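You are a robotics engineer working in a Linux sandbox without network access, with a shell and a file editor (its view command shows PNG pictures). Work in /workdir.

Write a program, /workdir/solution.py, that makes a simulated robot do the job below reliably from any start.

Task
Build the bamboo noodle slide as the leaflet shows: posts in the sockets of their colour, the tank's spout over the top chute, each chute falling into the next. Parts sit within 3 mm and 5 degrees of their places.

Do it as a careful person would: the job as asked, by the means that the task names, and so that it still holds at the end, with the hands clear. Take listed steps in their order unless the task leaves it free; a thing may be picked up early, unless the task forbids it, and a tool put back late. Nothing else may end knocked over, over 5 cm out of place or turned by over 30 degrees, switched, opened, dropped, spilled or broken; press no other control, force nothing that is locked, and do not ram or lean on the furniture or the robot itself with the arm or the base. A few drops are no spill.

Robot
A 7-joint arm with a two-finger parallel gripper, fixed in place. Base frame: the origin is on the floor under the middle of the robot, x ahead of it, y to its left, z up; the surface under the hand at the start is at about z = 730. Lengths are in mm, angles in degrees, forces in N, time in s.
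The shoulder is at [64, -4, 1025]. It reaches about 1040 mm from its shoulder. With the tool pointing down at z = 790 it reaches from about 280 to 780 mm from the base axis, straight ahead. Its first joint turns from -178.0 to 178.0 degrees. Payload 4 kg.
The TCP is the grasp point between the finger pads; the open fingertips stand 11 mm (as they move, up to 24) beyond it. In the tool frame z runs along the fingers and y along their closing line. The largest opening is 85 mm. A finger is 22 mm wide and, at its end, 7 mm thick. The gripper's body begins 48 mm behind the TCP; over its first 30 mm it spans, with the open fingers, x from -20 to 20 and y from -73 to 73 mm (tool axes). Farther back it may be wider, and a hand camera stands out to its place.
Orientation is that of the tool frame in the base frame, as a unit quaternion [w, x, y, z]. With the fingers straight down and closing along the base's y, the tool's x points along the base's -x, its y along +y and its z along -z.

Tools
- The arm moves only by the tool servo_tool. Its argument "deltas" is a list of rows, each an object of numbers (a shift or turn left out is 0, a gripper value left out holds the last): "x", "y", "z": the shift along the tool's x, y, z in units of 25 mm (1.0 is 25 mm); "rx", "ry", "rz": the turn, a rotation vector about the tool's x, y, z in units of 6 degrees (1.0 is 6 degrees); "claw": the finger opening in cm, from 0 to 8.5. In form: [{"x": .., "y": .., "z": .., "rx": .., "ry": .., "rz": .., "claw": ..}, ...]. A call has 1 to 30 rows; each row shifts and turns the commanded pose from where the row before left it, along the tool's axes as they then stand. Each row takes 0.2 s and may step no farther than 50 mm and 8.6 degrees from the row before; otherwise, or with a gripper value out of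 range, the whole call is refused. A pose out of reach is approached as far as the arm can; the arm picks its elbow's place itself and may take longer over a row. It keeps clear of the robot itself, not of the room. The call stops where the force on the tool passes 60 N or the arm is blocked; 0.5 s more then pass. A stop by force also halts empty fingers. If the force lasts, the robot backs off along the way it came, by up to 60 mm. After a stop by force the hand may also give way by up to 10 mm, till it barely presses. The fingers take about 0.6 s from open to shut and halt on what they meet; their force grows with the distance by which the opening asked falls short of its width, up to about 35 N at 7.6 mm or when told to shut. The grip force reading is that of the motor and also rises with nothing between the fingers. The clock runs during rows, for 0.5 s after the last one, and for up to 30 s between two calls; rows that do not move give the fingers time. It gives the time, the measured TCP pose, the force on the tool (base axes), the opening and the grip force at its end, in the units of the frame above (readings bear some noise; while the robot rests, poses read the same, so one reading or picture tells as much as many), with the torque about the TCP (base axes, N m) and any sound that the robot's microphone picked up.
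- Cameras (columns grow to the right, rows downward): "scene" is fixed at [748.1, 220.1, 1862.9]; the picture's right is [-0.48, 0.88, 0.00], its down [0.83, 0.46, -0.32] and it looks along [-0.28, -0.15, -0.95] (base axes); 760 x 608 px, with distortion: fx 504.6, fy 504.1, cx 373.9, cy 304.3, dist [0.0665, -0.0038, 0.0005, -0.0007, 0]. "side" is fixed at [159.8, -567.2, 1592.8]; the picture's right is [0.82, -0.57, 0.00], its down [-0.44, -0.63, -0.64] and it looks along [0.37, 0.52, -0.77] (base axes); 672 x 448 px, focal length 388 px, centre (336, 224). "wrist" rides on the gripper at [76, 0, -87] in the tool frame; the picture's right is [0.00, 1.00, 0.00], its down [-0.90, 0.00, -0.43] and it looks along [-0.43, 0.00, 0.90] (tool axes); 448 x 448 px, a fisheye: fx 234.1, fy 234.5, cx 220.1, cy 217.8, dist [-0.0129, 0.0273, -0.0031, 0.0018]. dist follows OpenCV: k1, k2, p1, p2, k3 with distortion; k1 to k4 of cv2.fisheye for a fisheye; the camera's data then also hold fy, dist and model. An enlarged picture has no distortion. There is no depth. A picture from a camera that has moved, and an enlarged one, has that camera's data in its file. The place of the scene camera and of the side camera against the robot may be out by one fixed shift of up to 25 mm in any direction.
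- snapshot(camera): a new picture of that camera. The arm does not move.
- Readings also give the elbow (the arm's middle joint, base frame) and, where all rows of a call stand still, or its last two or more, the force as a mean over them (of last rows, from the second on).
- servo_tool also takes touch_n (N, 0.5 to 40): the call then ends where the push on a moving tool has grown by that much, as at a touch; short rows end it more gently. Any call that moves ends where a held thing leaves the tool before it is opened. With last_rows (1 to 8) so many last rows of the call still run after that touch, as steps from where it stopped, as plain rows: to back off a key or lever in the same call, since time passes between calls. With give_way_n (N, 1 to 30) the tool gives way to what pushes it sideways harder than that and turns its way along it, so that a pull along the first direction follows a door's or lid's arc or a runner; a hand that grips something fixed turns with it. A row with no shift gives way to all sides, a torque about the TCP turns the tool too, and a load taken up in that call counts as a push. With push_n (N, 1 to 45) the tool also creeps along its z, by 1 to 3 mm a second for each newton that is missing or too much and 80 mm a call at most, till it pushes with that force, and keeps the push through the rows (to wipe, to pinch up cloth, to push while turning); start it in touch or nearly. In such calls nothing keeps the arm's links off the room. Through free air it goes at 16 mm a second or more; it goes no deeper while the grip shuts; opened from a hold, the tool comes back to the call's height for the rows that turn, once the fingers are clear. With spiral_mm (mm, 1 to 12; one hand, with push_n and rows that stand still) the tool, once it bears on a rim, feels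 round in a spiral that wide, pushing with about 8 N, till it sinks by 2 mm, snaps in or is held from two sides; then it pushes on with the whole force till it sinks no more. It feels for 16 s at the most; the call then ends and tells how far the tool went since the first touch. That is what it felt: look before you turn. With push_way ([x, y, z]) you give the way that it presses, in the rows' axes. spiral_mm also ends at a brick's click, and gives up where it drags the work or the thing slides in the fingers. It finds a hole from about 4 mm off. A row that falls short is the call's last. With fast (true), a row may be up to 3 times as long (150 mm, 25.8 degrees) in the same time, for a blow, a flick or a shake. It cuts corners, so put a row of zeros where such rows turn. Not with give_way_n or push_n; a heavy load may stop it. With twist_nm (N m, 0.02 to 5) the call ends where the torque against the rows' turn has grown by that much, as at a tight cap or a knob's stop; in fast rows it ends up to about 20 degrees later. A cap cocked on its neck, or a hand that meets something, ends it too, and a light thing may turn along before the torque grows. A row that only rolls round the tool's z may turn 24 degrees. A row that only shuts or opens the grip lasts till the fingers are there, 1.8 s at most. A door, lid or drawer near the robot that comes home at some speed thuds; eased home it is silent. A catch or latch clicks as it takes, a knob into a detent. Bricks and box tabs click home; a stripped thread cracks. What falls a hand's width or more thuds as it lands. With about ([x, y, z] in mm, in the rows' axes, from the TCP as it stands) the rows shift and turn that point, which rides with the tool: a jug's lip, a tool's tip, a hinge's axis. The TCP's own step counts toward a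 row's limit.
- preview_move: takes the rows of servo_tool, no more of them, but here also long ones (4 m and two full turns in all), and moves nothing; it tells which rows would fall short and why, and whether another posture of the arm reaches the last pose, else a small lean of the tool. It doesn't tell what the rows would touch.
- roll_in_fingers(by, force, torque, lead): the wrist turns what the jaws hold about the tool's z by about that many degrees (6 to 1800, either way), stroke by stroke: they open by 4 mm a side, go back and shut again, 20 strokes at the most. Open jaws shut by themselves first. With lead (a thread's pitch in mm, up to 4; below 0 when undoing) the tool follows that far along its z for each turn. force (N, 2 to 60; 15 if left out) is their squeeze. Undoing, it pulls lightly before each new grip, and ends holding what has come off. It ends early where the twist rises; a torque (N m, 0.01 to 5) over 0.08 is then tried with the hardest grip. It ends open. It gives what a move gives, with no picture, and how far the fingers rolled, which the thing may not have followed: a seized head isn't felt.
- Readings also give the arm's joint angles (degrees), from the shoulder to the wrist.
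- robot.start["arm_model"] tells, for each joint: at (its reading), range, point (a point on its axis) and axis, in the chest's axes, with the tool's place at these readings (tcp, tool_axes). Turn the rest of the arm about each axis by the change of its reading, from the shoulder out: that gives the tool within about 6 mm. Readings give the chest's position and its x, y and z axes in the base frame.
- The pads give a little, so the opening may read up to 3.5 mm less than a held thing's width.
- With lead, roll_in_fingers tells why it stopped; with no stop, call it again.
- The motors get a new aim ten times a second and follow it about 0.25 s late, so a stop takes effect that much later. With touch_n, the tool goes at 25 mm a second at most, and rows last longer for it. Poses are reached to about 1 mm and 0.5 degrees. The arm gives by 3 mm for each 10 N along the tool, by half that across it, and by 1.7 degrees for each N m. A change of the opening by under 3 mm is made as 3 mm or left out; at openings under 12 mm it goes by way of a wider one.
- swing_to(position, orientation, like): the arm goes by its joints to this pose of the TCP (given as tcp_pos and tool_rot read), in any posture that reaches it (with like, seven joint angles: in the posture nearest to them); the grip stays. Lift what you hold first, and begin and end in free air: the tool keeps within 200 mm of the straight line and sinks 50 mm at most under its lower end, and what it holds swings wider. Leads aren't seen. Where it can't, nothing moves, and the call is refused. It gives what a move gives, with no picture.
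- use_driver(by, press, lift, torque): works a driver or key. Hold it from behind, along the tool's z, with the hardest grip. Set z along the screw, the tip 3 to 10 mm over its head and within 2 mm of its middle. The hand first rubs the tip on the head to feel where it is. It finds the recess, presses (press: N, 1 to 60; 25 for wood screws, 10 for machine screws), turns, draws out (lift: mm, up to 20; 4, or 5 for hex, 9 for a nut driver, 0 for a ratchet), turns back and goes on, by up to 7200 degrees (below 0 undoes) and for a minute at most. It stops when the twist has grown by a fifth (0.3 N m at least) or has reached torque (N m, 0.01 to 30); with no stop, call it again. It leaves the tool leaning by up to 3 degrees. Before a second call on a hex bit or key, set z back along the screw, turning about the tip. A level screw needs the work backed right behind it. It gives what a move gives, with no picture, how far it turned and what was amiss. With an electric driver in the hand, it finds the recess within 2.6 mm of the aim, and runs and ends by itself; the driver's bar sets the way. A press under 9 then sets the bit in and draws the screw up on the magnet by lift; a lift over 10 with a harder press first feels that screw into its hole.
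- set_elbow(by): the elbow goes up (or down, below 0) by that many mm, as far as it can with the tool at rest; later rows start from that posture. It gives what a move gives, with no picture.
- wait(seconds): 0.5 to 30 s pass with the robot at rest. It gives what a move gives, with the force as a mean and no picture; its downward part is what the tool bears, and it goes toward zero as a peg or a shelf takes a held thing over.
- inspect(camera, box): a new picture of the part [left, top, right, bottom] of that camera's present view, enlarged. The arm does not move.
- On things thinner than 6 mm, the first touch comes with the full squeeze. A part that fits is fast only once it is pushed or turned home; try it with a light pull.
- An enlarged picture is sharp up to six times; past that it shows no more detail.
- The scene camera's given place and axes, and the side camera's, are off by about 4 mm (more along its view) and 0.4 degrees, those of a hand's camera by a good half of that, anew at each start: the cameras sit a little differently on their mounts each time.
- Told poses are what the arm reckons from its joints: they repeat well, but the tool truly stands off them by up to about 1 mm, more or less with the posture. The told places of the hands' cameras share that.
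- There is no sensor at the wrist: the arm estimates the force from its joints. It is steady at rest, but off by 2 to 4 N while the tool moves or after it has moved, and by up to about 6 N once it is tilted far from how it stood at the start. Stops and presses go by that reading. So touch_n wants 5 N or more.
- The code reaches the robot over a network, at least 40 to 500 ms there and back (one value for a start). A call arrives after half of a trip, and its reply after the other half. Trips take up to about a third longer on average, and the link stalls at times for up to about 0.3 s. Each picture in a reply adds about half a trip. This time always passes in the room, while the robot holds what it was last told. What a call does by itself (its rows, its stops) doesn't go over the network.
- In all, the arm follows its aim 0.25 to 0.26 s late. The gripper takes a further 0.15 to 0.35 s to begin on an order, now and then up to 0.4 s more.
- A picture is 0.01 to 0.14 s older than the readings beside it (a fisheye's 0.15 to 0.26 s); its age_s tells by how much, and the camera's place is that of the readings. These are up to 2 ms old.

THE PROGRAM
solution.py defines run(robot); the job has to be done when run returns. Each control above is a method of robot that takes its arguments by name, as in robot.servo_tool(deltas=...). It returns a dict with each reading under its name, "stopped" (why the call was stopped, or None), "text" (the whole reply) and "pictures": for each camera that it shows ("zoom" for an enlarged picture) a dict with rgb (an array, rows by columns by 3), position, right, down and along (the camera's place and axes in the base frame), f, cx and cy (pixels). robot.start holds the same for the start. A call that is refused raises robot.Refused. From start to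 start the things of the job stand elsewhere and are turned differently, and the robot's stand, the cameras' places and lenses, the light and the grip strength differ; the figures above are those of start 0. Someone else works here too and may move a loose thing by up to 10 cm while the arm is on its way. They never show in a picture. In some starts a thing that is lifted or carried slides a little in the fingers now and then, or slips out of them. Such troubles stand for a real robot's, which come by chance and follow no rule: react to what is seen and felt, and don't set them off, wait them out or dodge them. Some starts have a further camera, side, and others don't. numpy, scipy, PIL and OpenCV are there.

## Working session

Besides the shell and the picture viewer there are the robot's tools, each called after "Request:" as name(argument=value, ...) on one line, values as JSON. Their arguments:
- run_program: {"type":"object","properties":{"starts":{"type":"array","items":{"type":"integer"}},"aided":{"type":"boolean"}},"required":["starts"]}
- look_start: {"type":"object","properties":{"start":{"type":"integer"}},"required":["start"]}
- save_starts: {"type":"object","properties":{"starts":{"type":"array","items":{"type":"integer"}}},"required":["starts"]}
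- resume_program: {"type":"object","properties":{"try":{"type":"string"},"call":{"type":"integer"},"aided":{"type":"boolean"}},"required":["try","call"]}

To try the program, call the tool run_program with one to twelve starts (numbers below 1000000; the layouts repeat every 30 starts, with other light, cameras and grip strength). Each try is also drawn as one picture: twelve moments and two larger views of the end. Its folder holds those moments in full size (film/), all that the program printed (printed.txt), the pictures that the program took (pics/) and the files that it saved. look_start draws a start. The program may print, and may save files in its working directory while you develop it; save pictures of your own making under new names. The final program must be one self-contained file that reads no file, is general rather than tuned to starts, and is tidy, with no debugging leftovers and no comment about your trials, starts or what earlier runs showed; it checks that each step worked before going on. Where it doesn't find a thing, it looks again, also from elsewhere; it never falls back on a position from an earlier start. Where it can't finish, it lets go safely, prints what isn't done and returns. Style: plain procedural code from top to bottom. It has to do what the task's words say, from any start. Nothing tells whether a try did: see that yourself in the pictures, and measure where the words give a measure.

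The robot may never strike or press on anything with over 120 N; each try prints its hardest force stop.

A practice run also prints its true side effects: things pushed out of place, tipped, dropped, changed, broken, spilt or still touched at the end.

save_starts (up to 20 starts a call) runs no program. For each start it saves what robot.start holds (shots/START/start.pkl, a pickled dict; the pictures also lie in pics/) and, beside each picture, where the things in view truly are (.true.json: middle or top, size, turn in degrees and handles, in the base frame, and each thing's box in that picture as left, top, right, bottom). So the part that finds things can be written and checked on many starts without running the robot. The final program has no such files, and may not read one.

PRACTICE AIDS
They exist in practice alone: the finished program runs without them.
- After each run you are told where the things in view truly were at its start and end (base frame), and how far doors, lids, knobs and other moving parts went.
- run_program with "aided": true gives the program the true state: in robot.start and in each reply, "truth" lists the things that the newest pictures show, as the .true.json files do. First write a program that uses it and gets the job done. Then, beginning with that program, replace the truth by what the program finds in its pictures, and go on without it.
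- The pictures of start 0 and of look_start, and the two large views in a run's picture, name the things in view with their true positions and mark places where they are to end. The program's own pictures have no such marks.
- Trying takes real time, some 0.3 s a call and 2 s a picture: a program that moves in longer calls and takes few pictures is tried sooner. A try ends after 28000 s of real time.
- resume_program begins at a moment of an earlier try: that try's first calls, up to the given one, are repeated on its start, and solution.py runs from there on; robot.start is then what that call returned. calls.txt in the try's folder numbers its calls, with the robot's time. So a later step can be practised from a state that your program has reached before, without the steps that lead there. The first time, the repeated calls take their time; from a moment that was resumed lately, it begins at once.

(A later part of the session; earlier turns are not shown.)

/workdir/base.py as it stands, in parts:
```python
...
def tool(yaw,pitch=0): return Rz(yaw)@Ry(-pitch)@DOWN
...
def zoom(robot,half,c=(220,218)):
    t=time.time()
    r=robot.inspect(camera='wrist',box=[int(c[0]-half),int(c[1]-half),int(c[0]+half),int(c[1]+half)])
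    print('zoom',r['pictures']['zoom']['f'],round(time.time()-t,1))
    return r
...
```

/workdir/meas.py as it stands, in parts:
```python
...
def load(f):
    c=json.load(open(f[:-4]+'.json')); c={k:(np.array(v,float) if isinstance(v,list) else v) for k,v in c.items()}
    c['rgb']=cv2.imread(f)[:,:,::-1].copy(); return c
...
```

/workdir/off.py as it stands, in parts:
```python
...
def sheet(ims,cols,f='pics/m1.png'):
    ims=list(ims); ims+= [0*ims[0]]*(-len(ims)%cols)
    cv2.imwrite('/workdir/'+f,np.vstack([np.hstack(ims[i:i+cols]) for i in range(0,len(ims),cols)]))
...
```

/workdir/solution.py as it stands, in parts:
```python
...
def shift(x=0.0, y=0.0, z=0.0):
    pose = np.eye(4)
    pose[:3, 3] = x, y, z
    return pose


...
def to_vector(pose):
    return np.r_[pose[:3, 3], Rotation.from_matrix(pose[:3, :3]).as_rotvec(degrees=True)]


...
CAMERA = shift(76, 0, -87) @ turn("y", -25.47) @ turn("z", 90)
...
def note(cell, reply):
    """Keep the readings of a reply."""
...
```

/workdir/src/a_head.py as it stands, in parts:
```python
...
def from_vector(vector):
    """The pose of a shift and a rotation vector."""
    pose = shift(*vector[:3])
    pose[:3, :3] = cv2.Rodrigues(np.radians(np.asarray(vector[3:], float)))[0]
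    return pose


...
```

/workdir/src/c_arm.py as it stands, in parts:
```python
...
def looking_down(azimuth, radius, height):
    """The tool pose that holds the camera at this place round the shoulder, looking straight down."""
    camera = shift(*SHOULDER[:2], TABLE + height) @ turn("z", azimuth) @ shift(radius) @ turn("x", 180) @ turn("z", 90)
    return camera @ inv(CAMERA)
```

View /workdir/start0/pics/000_scene.png

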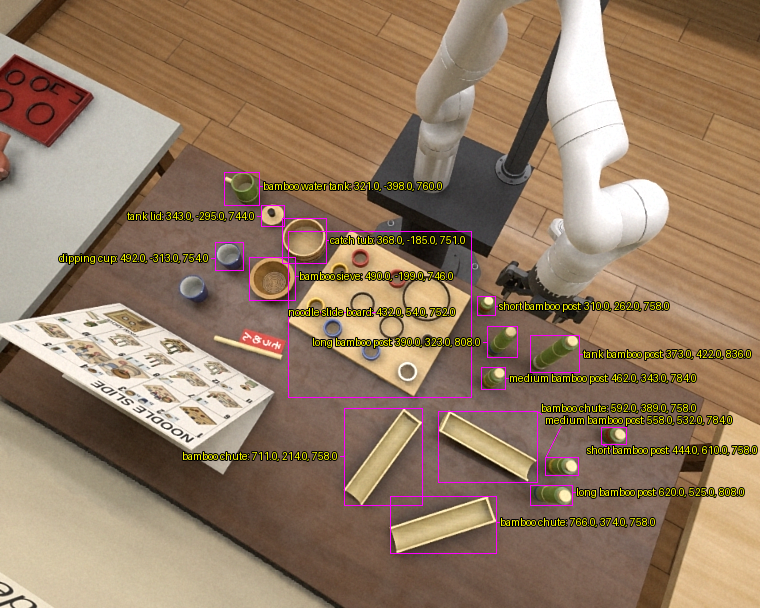

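```bash
cd /workdir; ls runs/012_start0 runs/012_start0/pics; cat runs/012_start0/printed.txt | head -50; cat runs/012_start0/calls.txt | head -20; ls pics; python -c "
import pickle
d=pickle.load(open('shots/0/start.pkl','rb'))
print(d.keys()); print({k:(v if k!='rgb' else v.shape) for k,v in d['pictures']['wrist'].items()}); print(d['text'])
"
```

```text
runs/012_start0:
calls.txt
film
film.png
found.pkl
pics
printed.txt
solution.py

runs/012_start0/pics:
000_scene.json
000_scene.png
000_side.json
000_side.png
000_wrist.json
000_wrist.png
007_zoom.json
007_zoom.png
011_zoom.json
011_zoom.png
014_zoom.json
014_zoom.png
018_zoom.json
018_zoom.png
021_zoom.json
021_zoom.png
025_zoom.json
025_zoom.png
028_zoom.json
028_zoom.png
032_zoom.json
032_zoom.png
035_zoom.json
035_zoom.png
039_zoom.json
039_zoom.png
043_zoom.json
043_zoom.png
046_zoom.json
046_zoom.png
050_zoom.json
050_zoom.png
054_zoom.json
054_zoom.png
[{'name': 'noodle slide board', 'centre': [432.0, 54.0, 752.0], 'size': [330.0, 270.0, 44.0], 'yaw': -92.0, 'tilt': 0, 'foot_top_z': [730.0, 774.0]}]
[ 0.21 -0.16 -0.15 -0.09  0.06  0.05] 1.8 9.9
[-0.38 -0.12 -0.21  0.19 -0.15 -0.07] -10.1 13.7
[-0.04 -0.12  0.17 -0.26  0.08  0.06] -26.9 16.8
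[-0.43 -0.29 -0.24  0.   -0.12  0.08] -42.3 20.4
[-0.2  -0.68  0.32  0.15  0.08 -0.03] -53.0 23.2
[-0.42 -0.9  -0.01 -0.04 -0.07 -0.04] -46.4 26.9
[ 0.25 -0.87 -0.02 -0.02 -0.15 -0.11] -42.0 30.2
[-0.02 -1.23 -0.26 -0.02 -0.04 -0.3 ] -37.1 33.6
[-0.66 -1.46 -0.79 -0.05 -0.03 -0.13] -33.9 36.7
[ 0.02 -1.24 -1.02  0.16  0.   -0.04] -28.8 40.0
[  -4.    5.  104.   -0.   70. -113.] [ 394.  -22. 1029.]
[-1.06  0.06 -0.82 -0.06  0.1   0.07] -24.6 44.5
[  1.  20.  86.  -0.  75. -33.] [ 504.    9. 1029.]
[-0.9  -0.99 -0.92  0.    0.    0.06] -40.3 48.0
[15. 20. 86.  0. 75. 33.] [ 489.  118. 1029.]
[ 0.93 -1.12 -0.62 -0.16 -0.2   0.21] -60.8 51.8
[ 20.   5. 104.   0.  70. 113.] [ 374.  116. 1029.]
[ 0.47  1.78 -0.52 -0.11  0.05  0.03] -95.6 55.9
1 1.6 s servo_tool
2 9.1 s swing_to
3 9.8 s servo_tool
4 10.8 s servo_tool
5 11.9 s wait
6 12.0 s inspect
7 14.0 s servo_tool
8 15.1 s wait
9 15.1 s inspect
10 16.9 s servo_tool
11 18.0 s wait
12 18.1 s inspect
13 19.9 s servo_tool
14 21.0 s wait
15 21.0 s inspect
16 23.0 s servo_tool
17 24.1 s wait
18 24.2 s inspect
19 26.8 s servo_tool
20 27.8 s wait
b00.png
b01.png
b02.png
b03.png
b04.png
b05.png
b06.png
b07.png
b08.png
b09.png
b10.png
b11.png
b12.png
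b13.png
b14.png
b15.png
b16.png
b17.png
b18.png
b19.png
cup00.png
cup01.png
cup02.png
lid00.png
lid01.png
lid02.png
m1.png
m2.png
pl00.png
pl01.png
pm00.png
pm01.png
sieve00.png
sieve01.png
sieve02.png
tank00.png
tank01.png
tank02.png
tub00.png
tub01.png
tub02.png
dict_keys(['stopped', 'text', 'clock', 'tcp_pos', 'tool_rot', 'force', 'wrist_torque', 'finger_gap', 'grip_force', 'joint angles', 'elbow', 'chest position', 'chest axes', 'pictures', 'arm_model'])
{'position': array([ 303.1,  320.8, 1105.6]), 'right': array([-0.0025,  1.    ,  0.001 ]), 'down': array([0.9007, 0.0018, 0.4343]), 'along': array([ 0.4343,  0.0019, -0.9007]), 'f': 234.1, 'cx': 220.1, 'cy': 217.8, 'fy': 234.5, 'dist': array([-0.0129,  0.0273, -0.0031,  0.0018]), 'model': 'fisheye', 'age_s': 0.195, 'rgb': (448, 448, 3)}
clock: 0.0
tcp_pos: [379.8, 321.1, 1019.3]
tool_rot: [0.003, -0.001, 1.0, 0.0]
force: [0.0, 0.0, 0.0]
wrist_torque: [0.0, 0.0, 0.0]
finger_gap: 85.2
grip_force: 0.0
joint angles: [43.0, 21.1, -2.9, 85.4, 1.3, 73.4, 134.0]
elbow: [174.1, 99.0, 1418.1]
chest position: [-0.0, 0.1, 1024.7]
chest axes: [[1.0, -0.0002, 0.0], [0.0002, 1.0, 0.0], [0.0, 0.0, 1.0]]
```

```bash
cd /workdir; cat t_leaf2.py | head -30; python -c "
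import cv2,glob
for f in sorted(glob.glob('pics/p*.png')+glob.glob('pics/m*.png')): print(f,cv2.imread(f).shape)
"; ls runs/002_start0/pics runs/003_start0/pics; cat runs/003_start0/solution.py | head -40
```

```text
from off import *
for run in sorted(glob.glob('runs/012*')):
    V=[loadv(f) for f in sorted(glob.glob(f'{run}/pics/*zoom.png'))][:10]
    mount,_=pickle.load(open(run+'/found.pkl','rb')); cell=SimpleNamespace(mount=mount,things=[])
    t=time.time(); G=guesses(cell,'leaflet',np.eye(4),V,6); print(run,time.time()-t)
    for P in G:
        p=thing('leaflet',P); fit(cell,p,V,doubt=25); print('  ',P[:2,3],round(yaw(P)),'->',p.pose[:2,3],round(yaw(p.pose)),round(p.score,2),p.edges)
pics/m1.png (1792, 1792, 3)
pics/m2.png (1020, 1050, 3)
pics/pl00.png (896, 896, 3)
pics/pl01.png (896, 896, 3)
pics/pm00.png (896, 896, 3)
pics/pm01.png (896, 896, 3)
runs/002_start0/pics:
000_scene.json
000_scene.png
000_side.json
000_side.png
000_wrist.json
000_wrist.png
001_zoom.json
001_zoom.png
002_zoom.json
002_zoom.png
003_zoom.json
003_zoom.png
004_zoom.json
004_zoom.png
005_zoom.json
005_zoom.png
006_zoom.json
006_zoom.png
007_zoom.json
007_zoom.png
008_zoom.json
008_zoom.png
009_zoom.json
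009_zoom.png
010_zoom.json
010_zoom.png

runs/003_start0/pics:
000_scene.json
000_scene.png
000_side.json
000_side.png
000_wrist.json
000_wrist.png
005_wrist.json
005_wrist.png
006_zoom.json
006_zoom.png
007_zoom.json
007_zoom.png
008_zoom.json
008_zoom.png
009_zoom.json
009_zoom.png
import numpy as np, time
from scipy.spatial.transform import Rotation as Rot
def pose(r):
    q=r["tool_rot"]; return np.array(r["tcp_pos"],float), Rot.from_quat([q[1],q[2],q[3],q[0]]).as_matrix()
def quat(R):
    q=Rot.from_matrix(R).as_quat(); return [float(q[3]),float(q[0]),float(q[1]),float(q[2])]
def Rz(a): return Rot.from_euler('z',a,degrees=True).as_matrix()
def Ry(a): return Rot.from_euler('y',a,degrees=True).as_matrix()
def Rx(a): return Rot.from_euler('x',a,degrees=True).as_matrix()
DOWN=np.diag([-1.,1,-1])
def tool(yaw,pitch=0): return Rz(yaw)@Ry(-pitch)@DOWN
S={}
def rows(p0,R0,p1,R1,step=40,ang=8):
    rv=Rot.from_matrix(R0.T@R1).as_rotvec()
    n=int(max(1,np.ceil(np.linalg.norm(p1-p0)/step),np.ceil(np.degrees(np.linalg.norm(rv))/ang)))
    out=[]
    for i in range(n):
        R=R0@Rot.from_rotvec(rv*i/n).as_matrix()
        d=R.T@(p1-p0)/n/25; a=np.degrees(rv)/n/6
        out.append(dict(x=d[0],y=d[1],z=d[2],rx=a[0],ry=a[1],rz=a[2]))
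    return [{k:float(v) for k,v in o.items()} for o in out]
def go(robot,p,R,step=40,**kw):
    p0,R0=pose(S['r']); rr=rows(p0,R0,np.array(p,float),R,step)
    for i in range(0,len(rr),30):
        t=time.time()
        S['r']=r=robot.servo_tool(deltas=rr[i:i+30],**kw)
    p1,R1=pose(r)
    print('go',np.round(p,1),'err',np.round(p1-p,1),np.round(np.degrees(Rot.from_matrix(R1@R.T).as_rotvec()),2),r['stopped'],r['joint angles'],r['force'],list(r['pictures']),round(time.time()-t,1))
    return r
def claw(robot,mm):
    S['r']=r=robot.servo_tool(deltas=[{'claw':mm/10}])
    print('claw',mm,r['finger_gap'],r['grip_force'])
    return r
def run(robot):
    S['r']=robot.start
    print([t['name'] for t in robot.start['truth']] if isinstance(robot.start['truth'],list) else robot.start['truth'].keys())
    r=go(robot,[450,50,1020],tool(0))
    print(r['text']); print(r.keys())
    r=go(robot,[450,50,1020],tool(0))
    r=go(robot,[560,-200,1020],tool(0,40))
```

```bash
cd /workdir; python -c "
from off import *
ims=[cv2.resize(cv2.imread(f),(500,500)) for f in sorted(glob.glob('runs/00[34]_start0/pics/*zoom.png'))]
print(len(ims)); sheet(ims[:12],4)
"
```

```text
25
```

View /workdir/pics/m1.png

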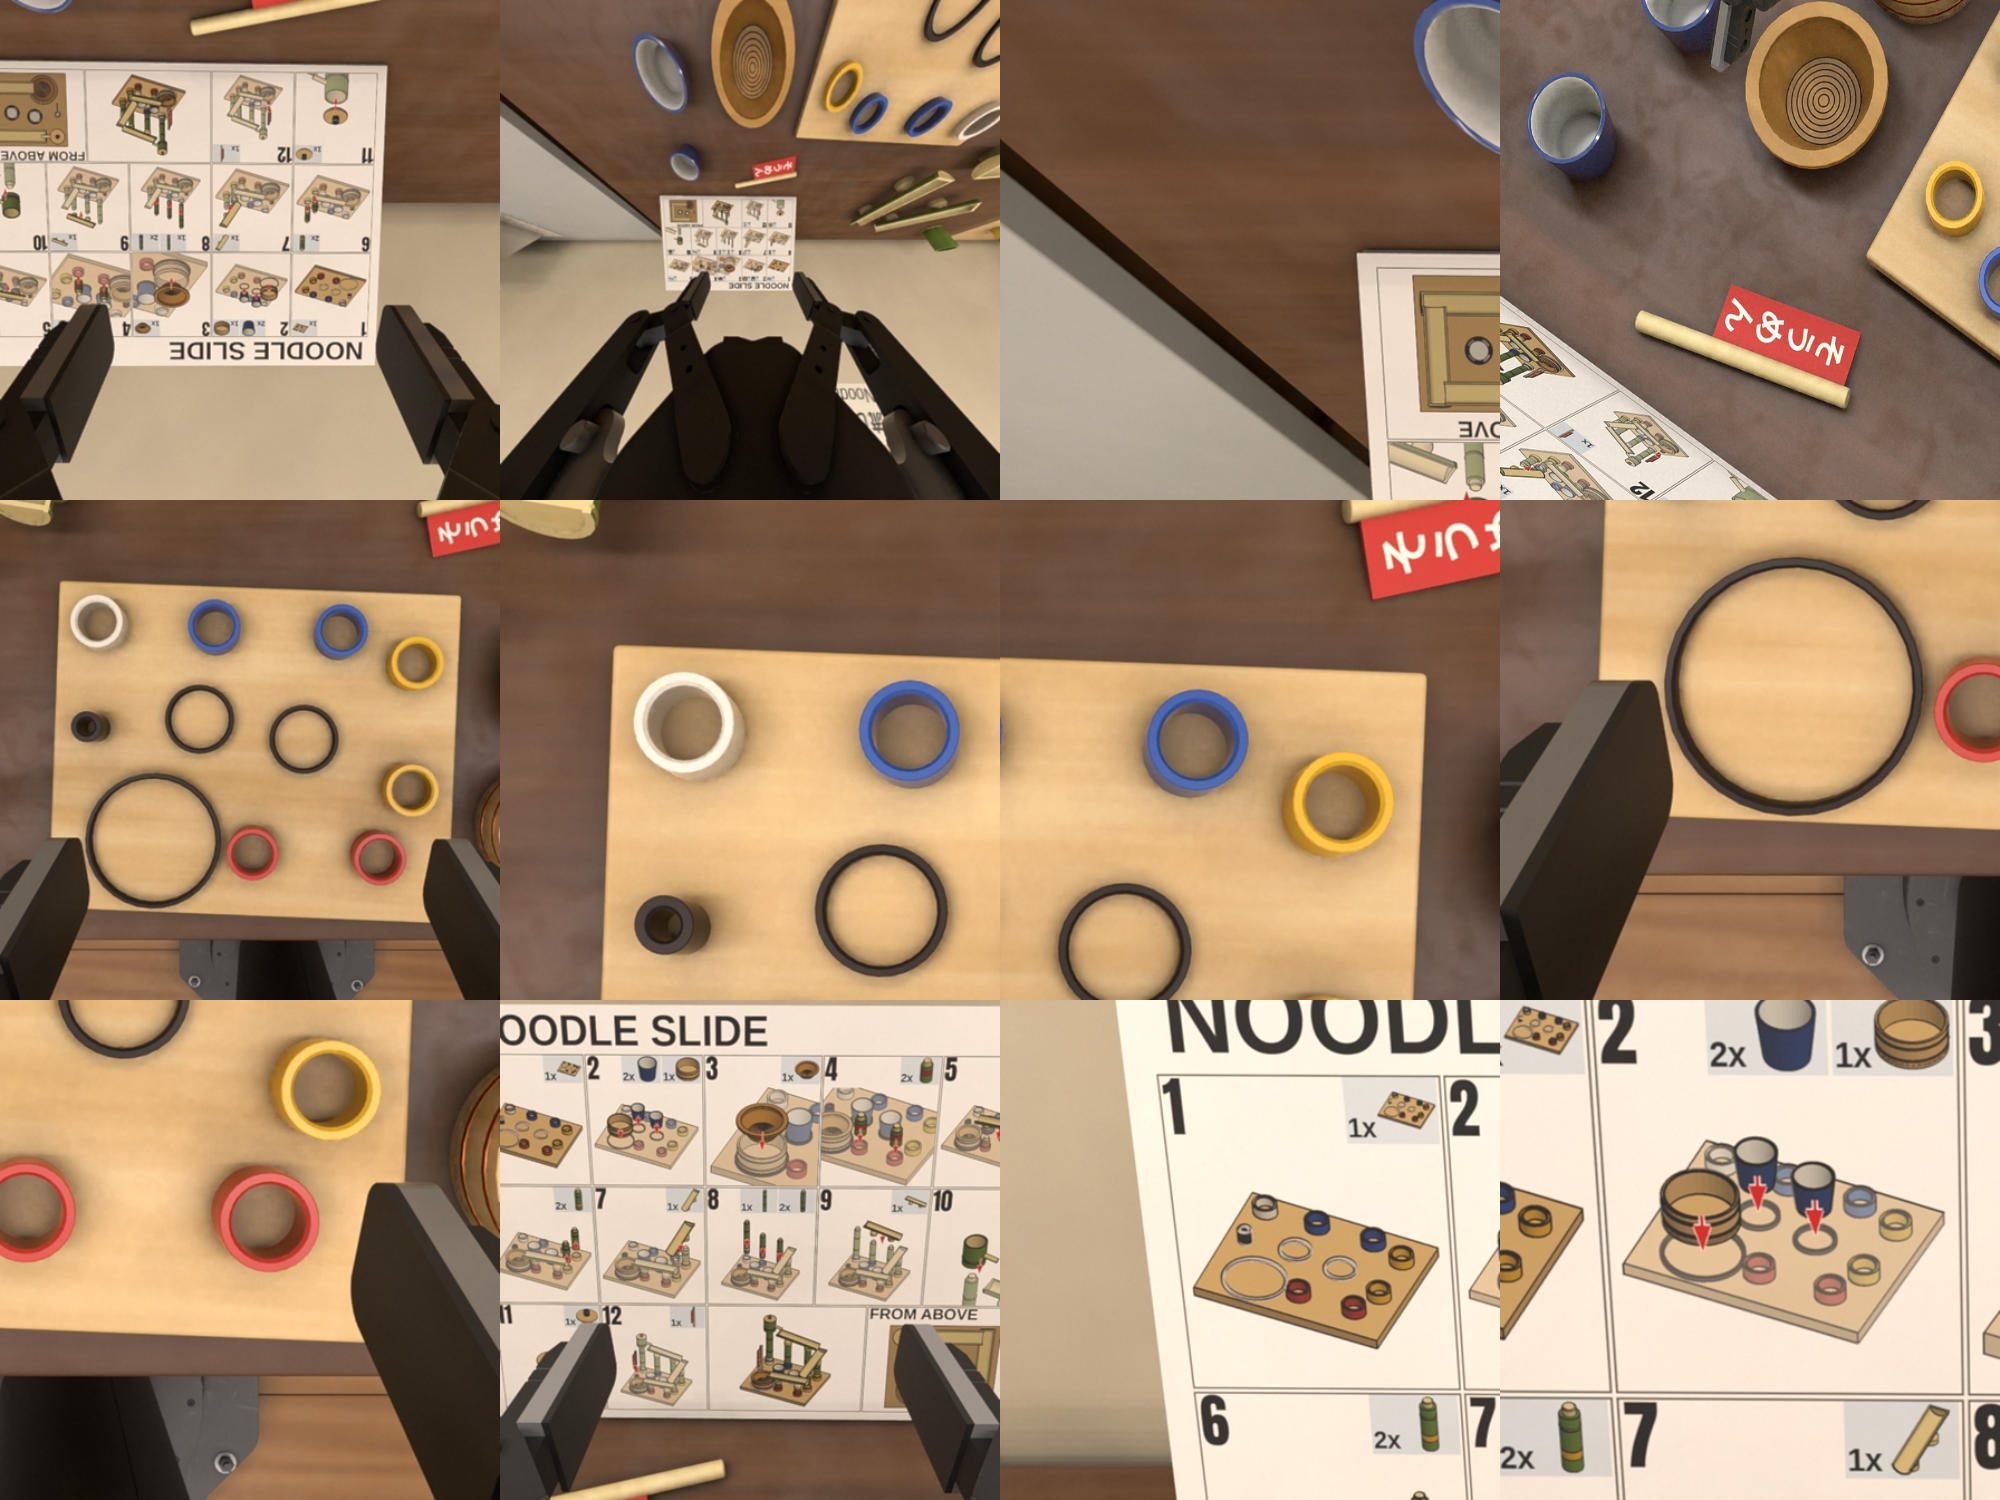

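```bash
cd /workdir; python -c "
from off import *
for s in range(20):
    d=pickle.load(open(f'shots/{s}/start.pkl','rb')); c=SimpleNamespace(); note(c,d); p=d['pictures']['wrist']
    T=shift(*p['position']); T[:3,:3]=np.c_[p['right'],p['down'],p['along']]
    print(s,to_vector(inv(c.tool@CAMERA)@T),p['f'],p['cx'],p['cy'],p['rgb'].shape,d['chest position'],list(d['pictures']))
"; cat runs/012_start0/pics/007_zoom.json; for f in runs/004_start0/pics/*zoom.json; do cat $f | tr -d '\n '; echo; done | head -8; grep -n inspect runs/004_start0/solution.py
```

```text
0 [-0.15 -0.27  0.14  0.07  0.06 -0.  ] 234.1 220.1 217.8 (448, 448, 3) [-0.0, 0.1, 1024.7] ['scene', 'wrist', 'side']
1 [ 0.7  -0.62  0.37 -0.06  0.04 -0.02] 234.1 220.1 217.8 (448, 448, 3) [0.0, 0.0, 1024.7] ['scene', 'wrist', 'side']
2 [ 0.7   0.46  0.66  0.02 -0.06  0.04] 234.1 220.1 217.8 (448, 448, 3) [0.2, 0.0, 1024.8] ['scene', 'wrist', 'side']
3 [ 0.6   0.46  0.44 -0.02 -0.01  0.01] 234.1 220.1 217.8 (448, 448, 3) [0.1, 0.0, 1024.9] ['scene', 'wrist', 'side']
4 [-0.67 -0.17  0.53 -0.    0.07 -0.09] 234.1 220.1 217.8 (448, 448, 3) [-0.0, -0.1, 1024.9] ['scene', 'wrist', 'side']
5 [ 0.7  -0.03  0.54 -0.02 -0.01  0.04] 234.1 220.1 217.8 (448, 448, 3) [0.0, 0.0, 1024.8] ['scene', 'wrist', 'side']
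6 [-0.4   0.05  0.36 -0.   -0.05  0.05] 234.1 220.1 217.8 (448, 448, 3) [0.0, 0.1, 1024.7] ['scene', 'wrist', 'side']
7 [-0.05  1.09  0.96  0.1  -0.09 -0.06] 234.1 220.1 217.8 (448, 448, 3) [0.1, 0.2, 1024.7] ['scene', 'wrist', 'side']
8 [-0.18 -0.71  0.1   0.03 -0.    0.01] 234.1 220.1 217.8 (448, 448, 3) [0.0, -0.0, 1024.8] ['scene', 'wrist', 'side']
9 [-0.63 -0.31  0.12  0.12 -0.09 -0.04] 234.1 220.1 217.8 (448, 448, 3) [-0.2, -0.0, 1025.2] ['scene', 'wrist', 'side']
10 [-0.4  -0.62  0.15 -0.1   0.03  0.18] 234.1 220.1 217.8 (448, 448, 3) [-0.1, -0.1, 1024.9] ['scene', 'wrist', 'side']
11 [-0.55  0.42  0.75  0.07  0.03 -0.04] 234.1 220.1 217.8 (448, 448, 3) [0.1, -0.1, 1024.8] ['scene', 'wrist', 'side']
12 [ 0.35 -0.62  0.37 -0.05  0.05 -0.01] 234.1 220.1 217.8 (448, 448, 3) [-0.1, 0.3, 1024.8] ['scene', 'wrist', 'side']
13 [-0.35  0.42  0.98 -0.01  0.01 -0.23] 234.1 220.1 217.8 (448, 448, 3) [0.1, -0.0, 1024.8] ['scene', 'wrist', 'side']
14 [ 0.25 -0.7   0.55 -0.07  0.04 -0.02] 234.1 220.1 217.8 (448, 448, 3) [-0.1, 0.1, 1024.8] ['scene', 'wrist', 'side']
15 [ 1.1  -0.08  0.63 -0.12 -0.1   0.07] 234.1 220.1 217.8 (448, 448, 3) [0.0, 0.1, 1024.6] ['scene', 'wrist', 'side']
16 [-0.8   0.06  0.64 -0.06  0.    0.06] 234.1 220.1 217.8 (448, 448, 3) [0.3, -0.0, 1024.8] ['scene', 'wrist', 'side']
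17 [-0.2  -0.84  0.37 -0.06 -0.14  0.03] 234.1 220.1 217.8 (448, 448, 3) [-0.1, -0.0, 1024.7] ['scene', 'wrist', 'side']
18 [-0.5  -0.57  0.44  0.03  0.03  0.07] 234.1 220.1 217.8 (448, 448, 3) [-0.1, 0.1, 1024.9] ['scene', 'wrist', 'side']
19 [ 0.23 -0.35  0.22 -0.04  0.12  0.09] 234.1 220.1 217.8 (448, 448, 3) [-0.0, -0.1, 1024.7] ['scene', 'wrist', 'side']
{"position": [274.5, -371.9, 1249.5], "right": [-0.8669, -0.4986, 0.001], "down": [-0.4986, 0.8669, -0.0002], "along": [-0.0007, -0.0007, -1.0], "f": 394.3, "cx": 224.0, "cy": 223.3, "age_s": 0.212}{"position":[433.4,54.0,1144.6],"right":[-0.0005,-1.0,-0.0023],"down":[-1.0,0.0005,0.006],"along":[-0.006,0.0023,-1.0],"f":430.2,"cx":224.0,"cy":223.2,"age_s":0.187}
{"position":[433.4,54.0,1144.6],"right":[-0.0005,-1.0,-0.0023],"down":[-1.0,0.0005,0.006],"along":[-0.006,0.0023,-1.0],"f":826.3,"cx":429.1,"cy":419.7,"age_s":0.187}
{"position":[433.4,54.0,1144.6],"right":[-0.0005,-1.0,-0.0023],"down":[-1.0,0.0005,0.006],"along":[-0.006,0.0023,-1.0],"f":827.1,"cx":19.0,"cy":419.9,"age_s":0.197}
{"position":[433.4,54.0,1144.6],"right":[-0.0005,-1.0,-0.0023],"down":[-1.0,0.0005,0.0059],"along":[-0.0059,0.0023,-1.0],"f":821.2,"cx":429.2,"cy":10.2,"age_s":0.185}
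{"position":[433.4,54.0,1144.6],"right":[-0.0005,-1.0,-0.0023],"down":[-1.0,0.0005,0.0059],"along":[-0.0059,0.0023,-1.0],"f":822.0,"cx":18.9,"cy":10.2,"age_s":0.195}
{"position":[548.4,-260.0,1043.2],"right":[-0.0009,-1.0,0.0001],"down":[-0.6509,0.0006,-0.7591],"along":[0.7591,-0.0007,-0.6509],"f":357.9,"cx":224.1,"cy":223.3,"age_s":0.191}
{"position":[548.4,-260.0,1043.2],"right":[-0.0009,-1.0,0.0001],"down":[-0.6509,0.0006,-0.7591],"along":[0.7591,-0.0008,-0.6509],"f":861.4,"cx":755.3,"cy":488.3,"age_s":0.201}
{"position":[548.4,-260.0,1043.2],"right":[-0.0009,-1.0,0.0001],"down":[-0.6509,0.0006,-0.7591],"along":[0.7591,-0.0008,-0.6509],"f":1116.5,"cx":544.0,"cy":532.0,"age_s":0.212}
58:    r=robot.inspect(camera='wrist',box=[int(c[0]-half),int(c[1]-half),int(c[0]+half),int(c[1]+half)])
```

```bash
cd /workdir; python -c "
from off import *
spots=[(a,430) for a in (-60,-32,-2,30,62)]+[(a,690) for a in (48,25,3,-19,-41)]
for run in sorted(glob.glob('runs/012*')):
    L=[l for l in open(run+'/printed.txt') if l.startswith('[') and not l.startswith('[{')][:10]
    F=sorted(glob.glob(run+'/pics/*zoom.json'))
    D=[]
    for s,l,f in zip(spots,L,F):
        v=np.array(l[1:l.index(']')].split(),float); tool=looking_down(*s,520)@from_vector(v)
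        p=json.load(open(f)); T=shift(*p['position']); T[:3,:3]=np.c_[p['right'],p['down'],p['along']]
        D.append(to_vector(inv(tool@CAMERA)@T))
    print(run,np.mean(D,0),np.std(D,0))
"
```

```text
runs/012_start0 [ 0.06  0.8   0.52 -0.03 -0.03 -0.02] [0.41 0.2  0.13 0.05 0.03 0.04]
runs/012_start13 [-0.13 -0.26  0.61 -0.03  0.07 -0.17] [0.39 0.15 0.18 0.07 0.06 0.04]
runs/012_start2 [-0.35 -0.24  0.66 -0.04  0.01  0.06] [0.38 0.29 0.16 0.04 0.02 0.03]
runs/012_start7 [ 0.19 -0.34  0.56 -0.1   0.04  0.02] [0.43 0.24 0.09 0.03 0.08 0.04]
```

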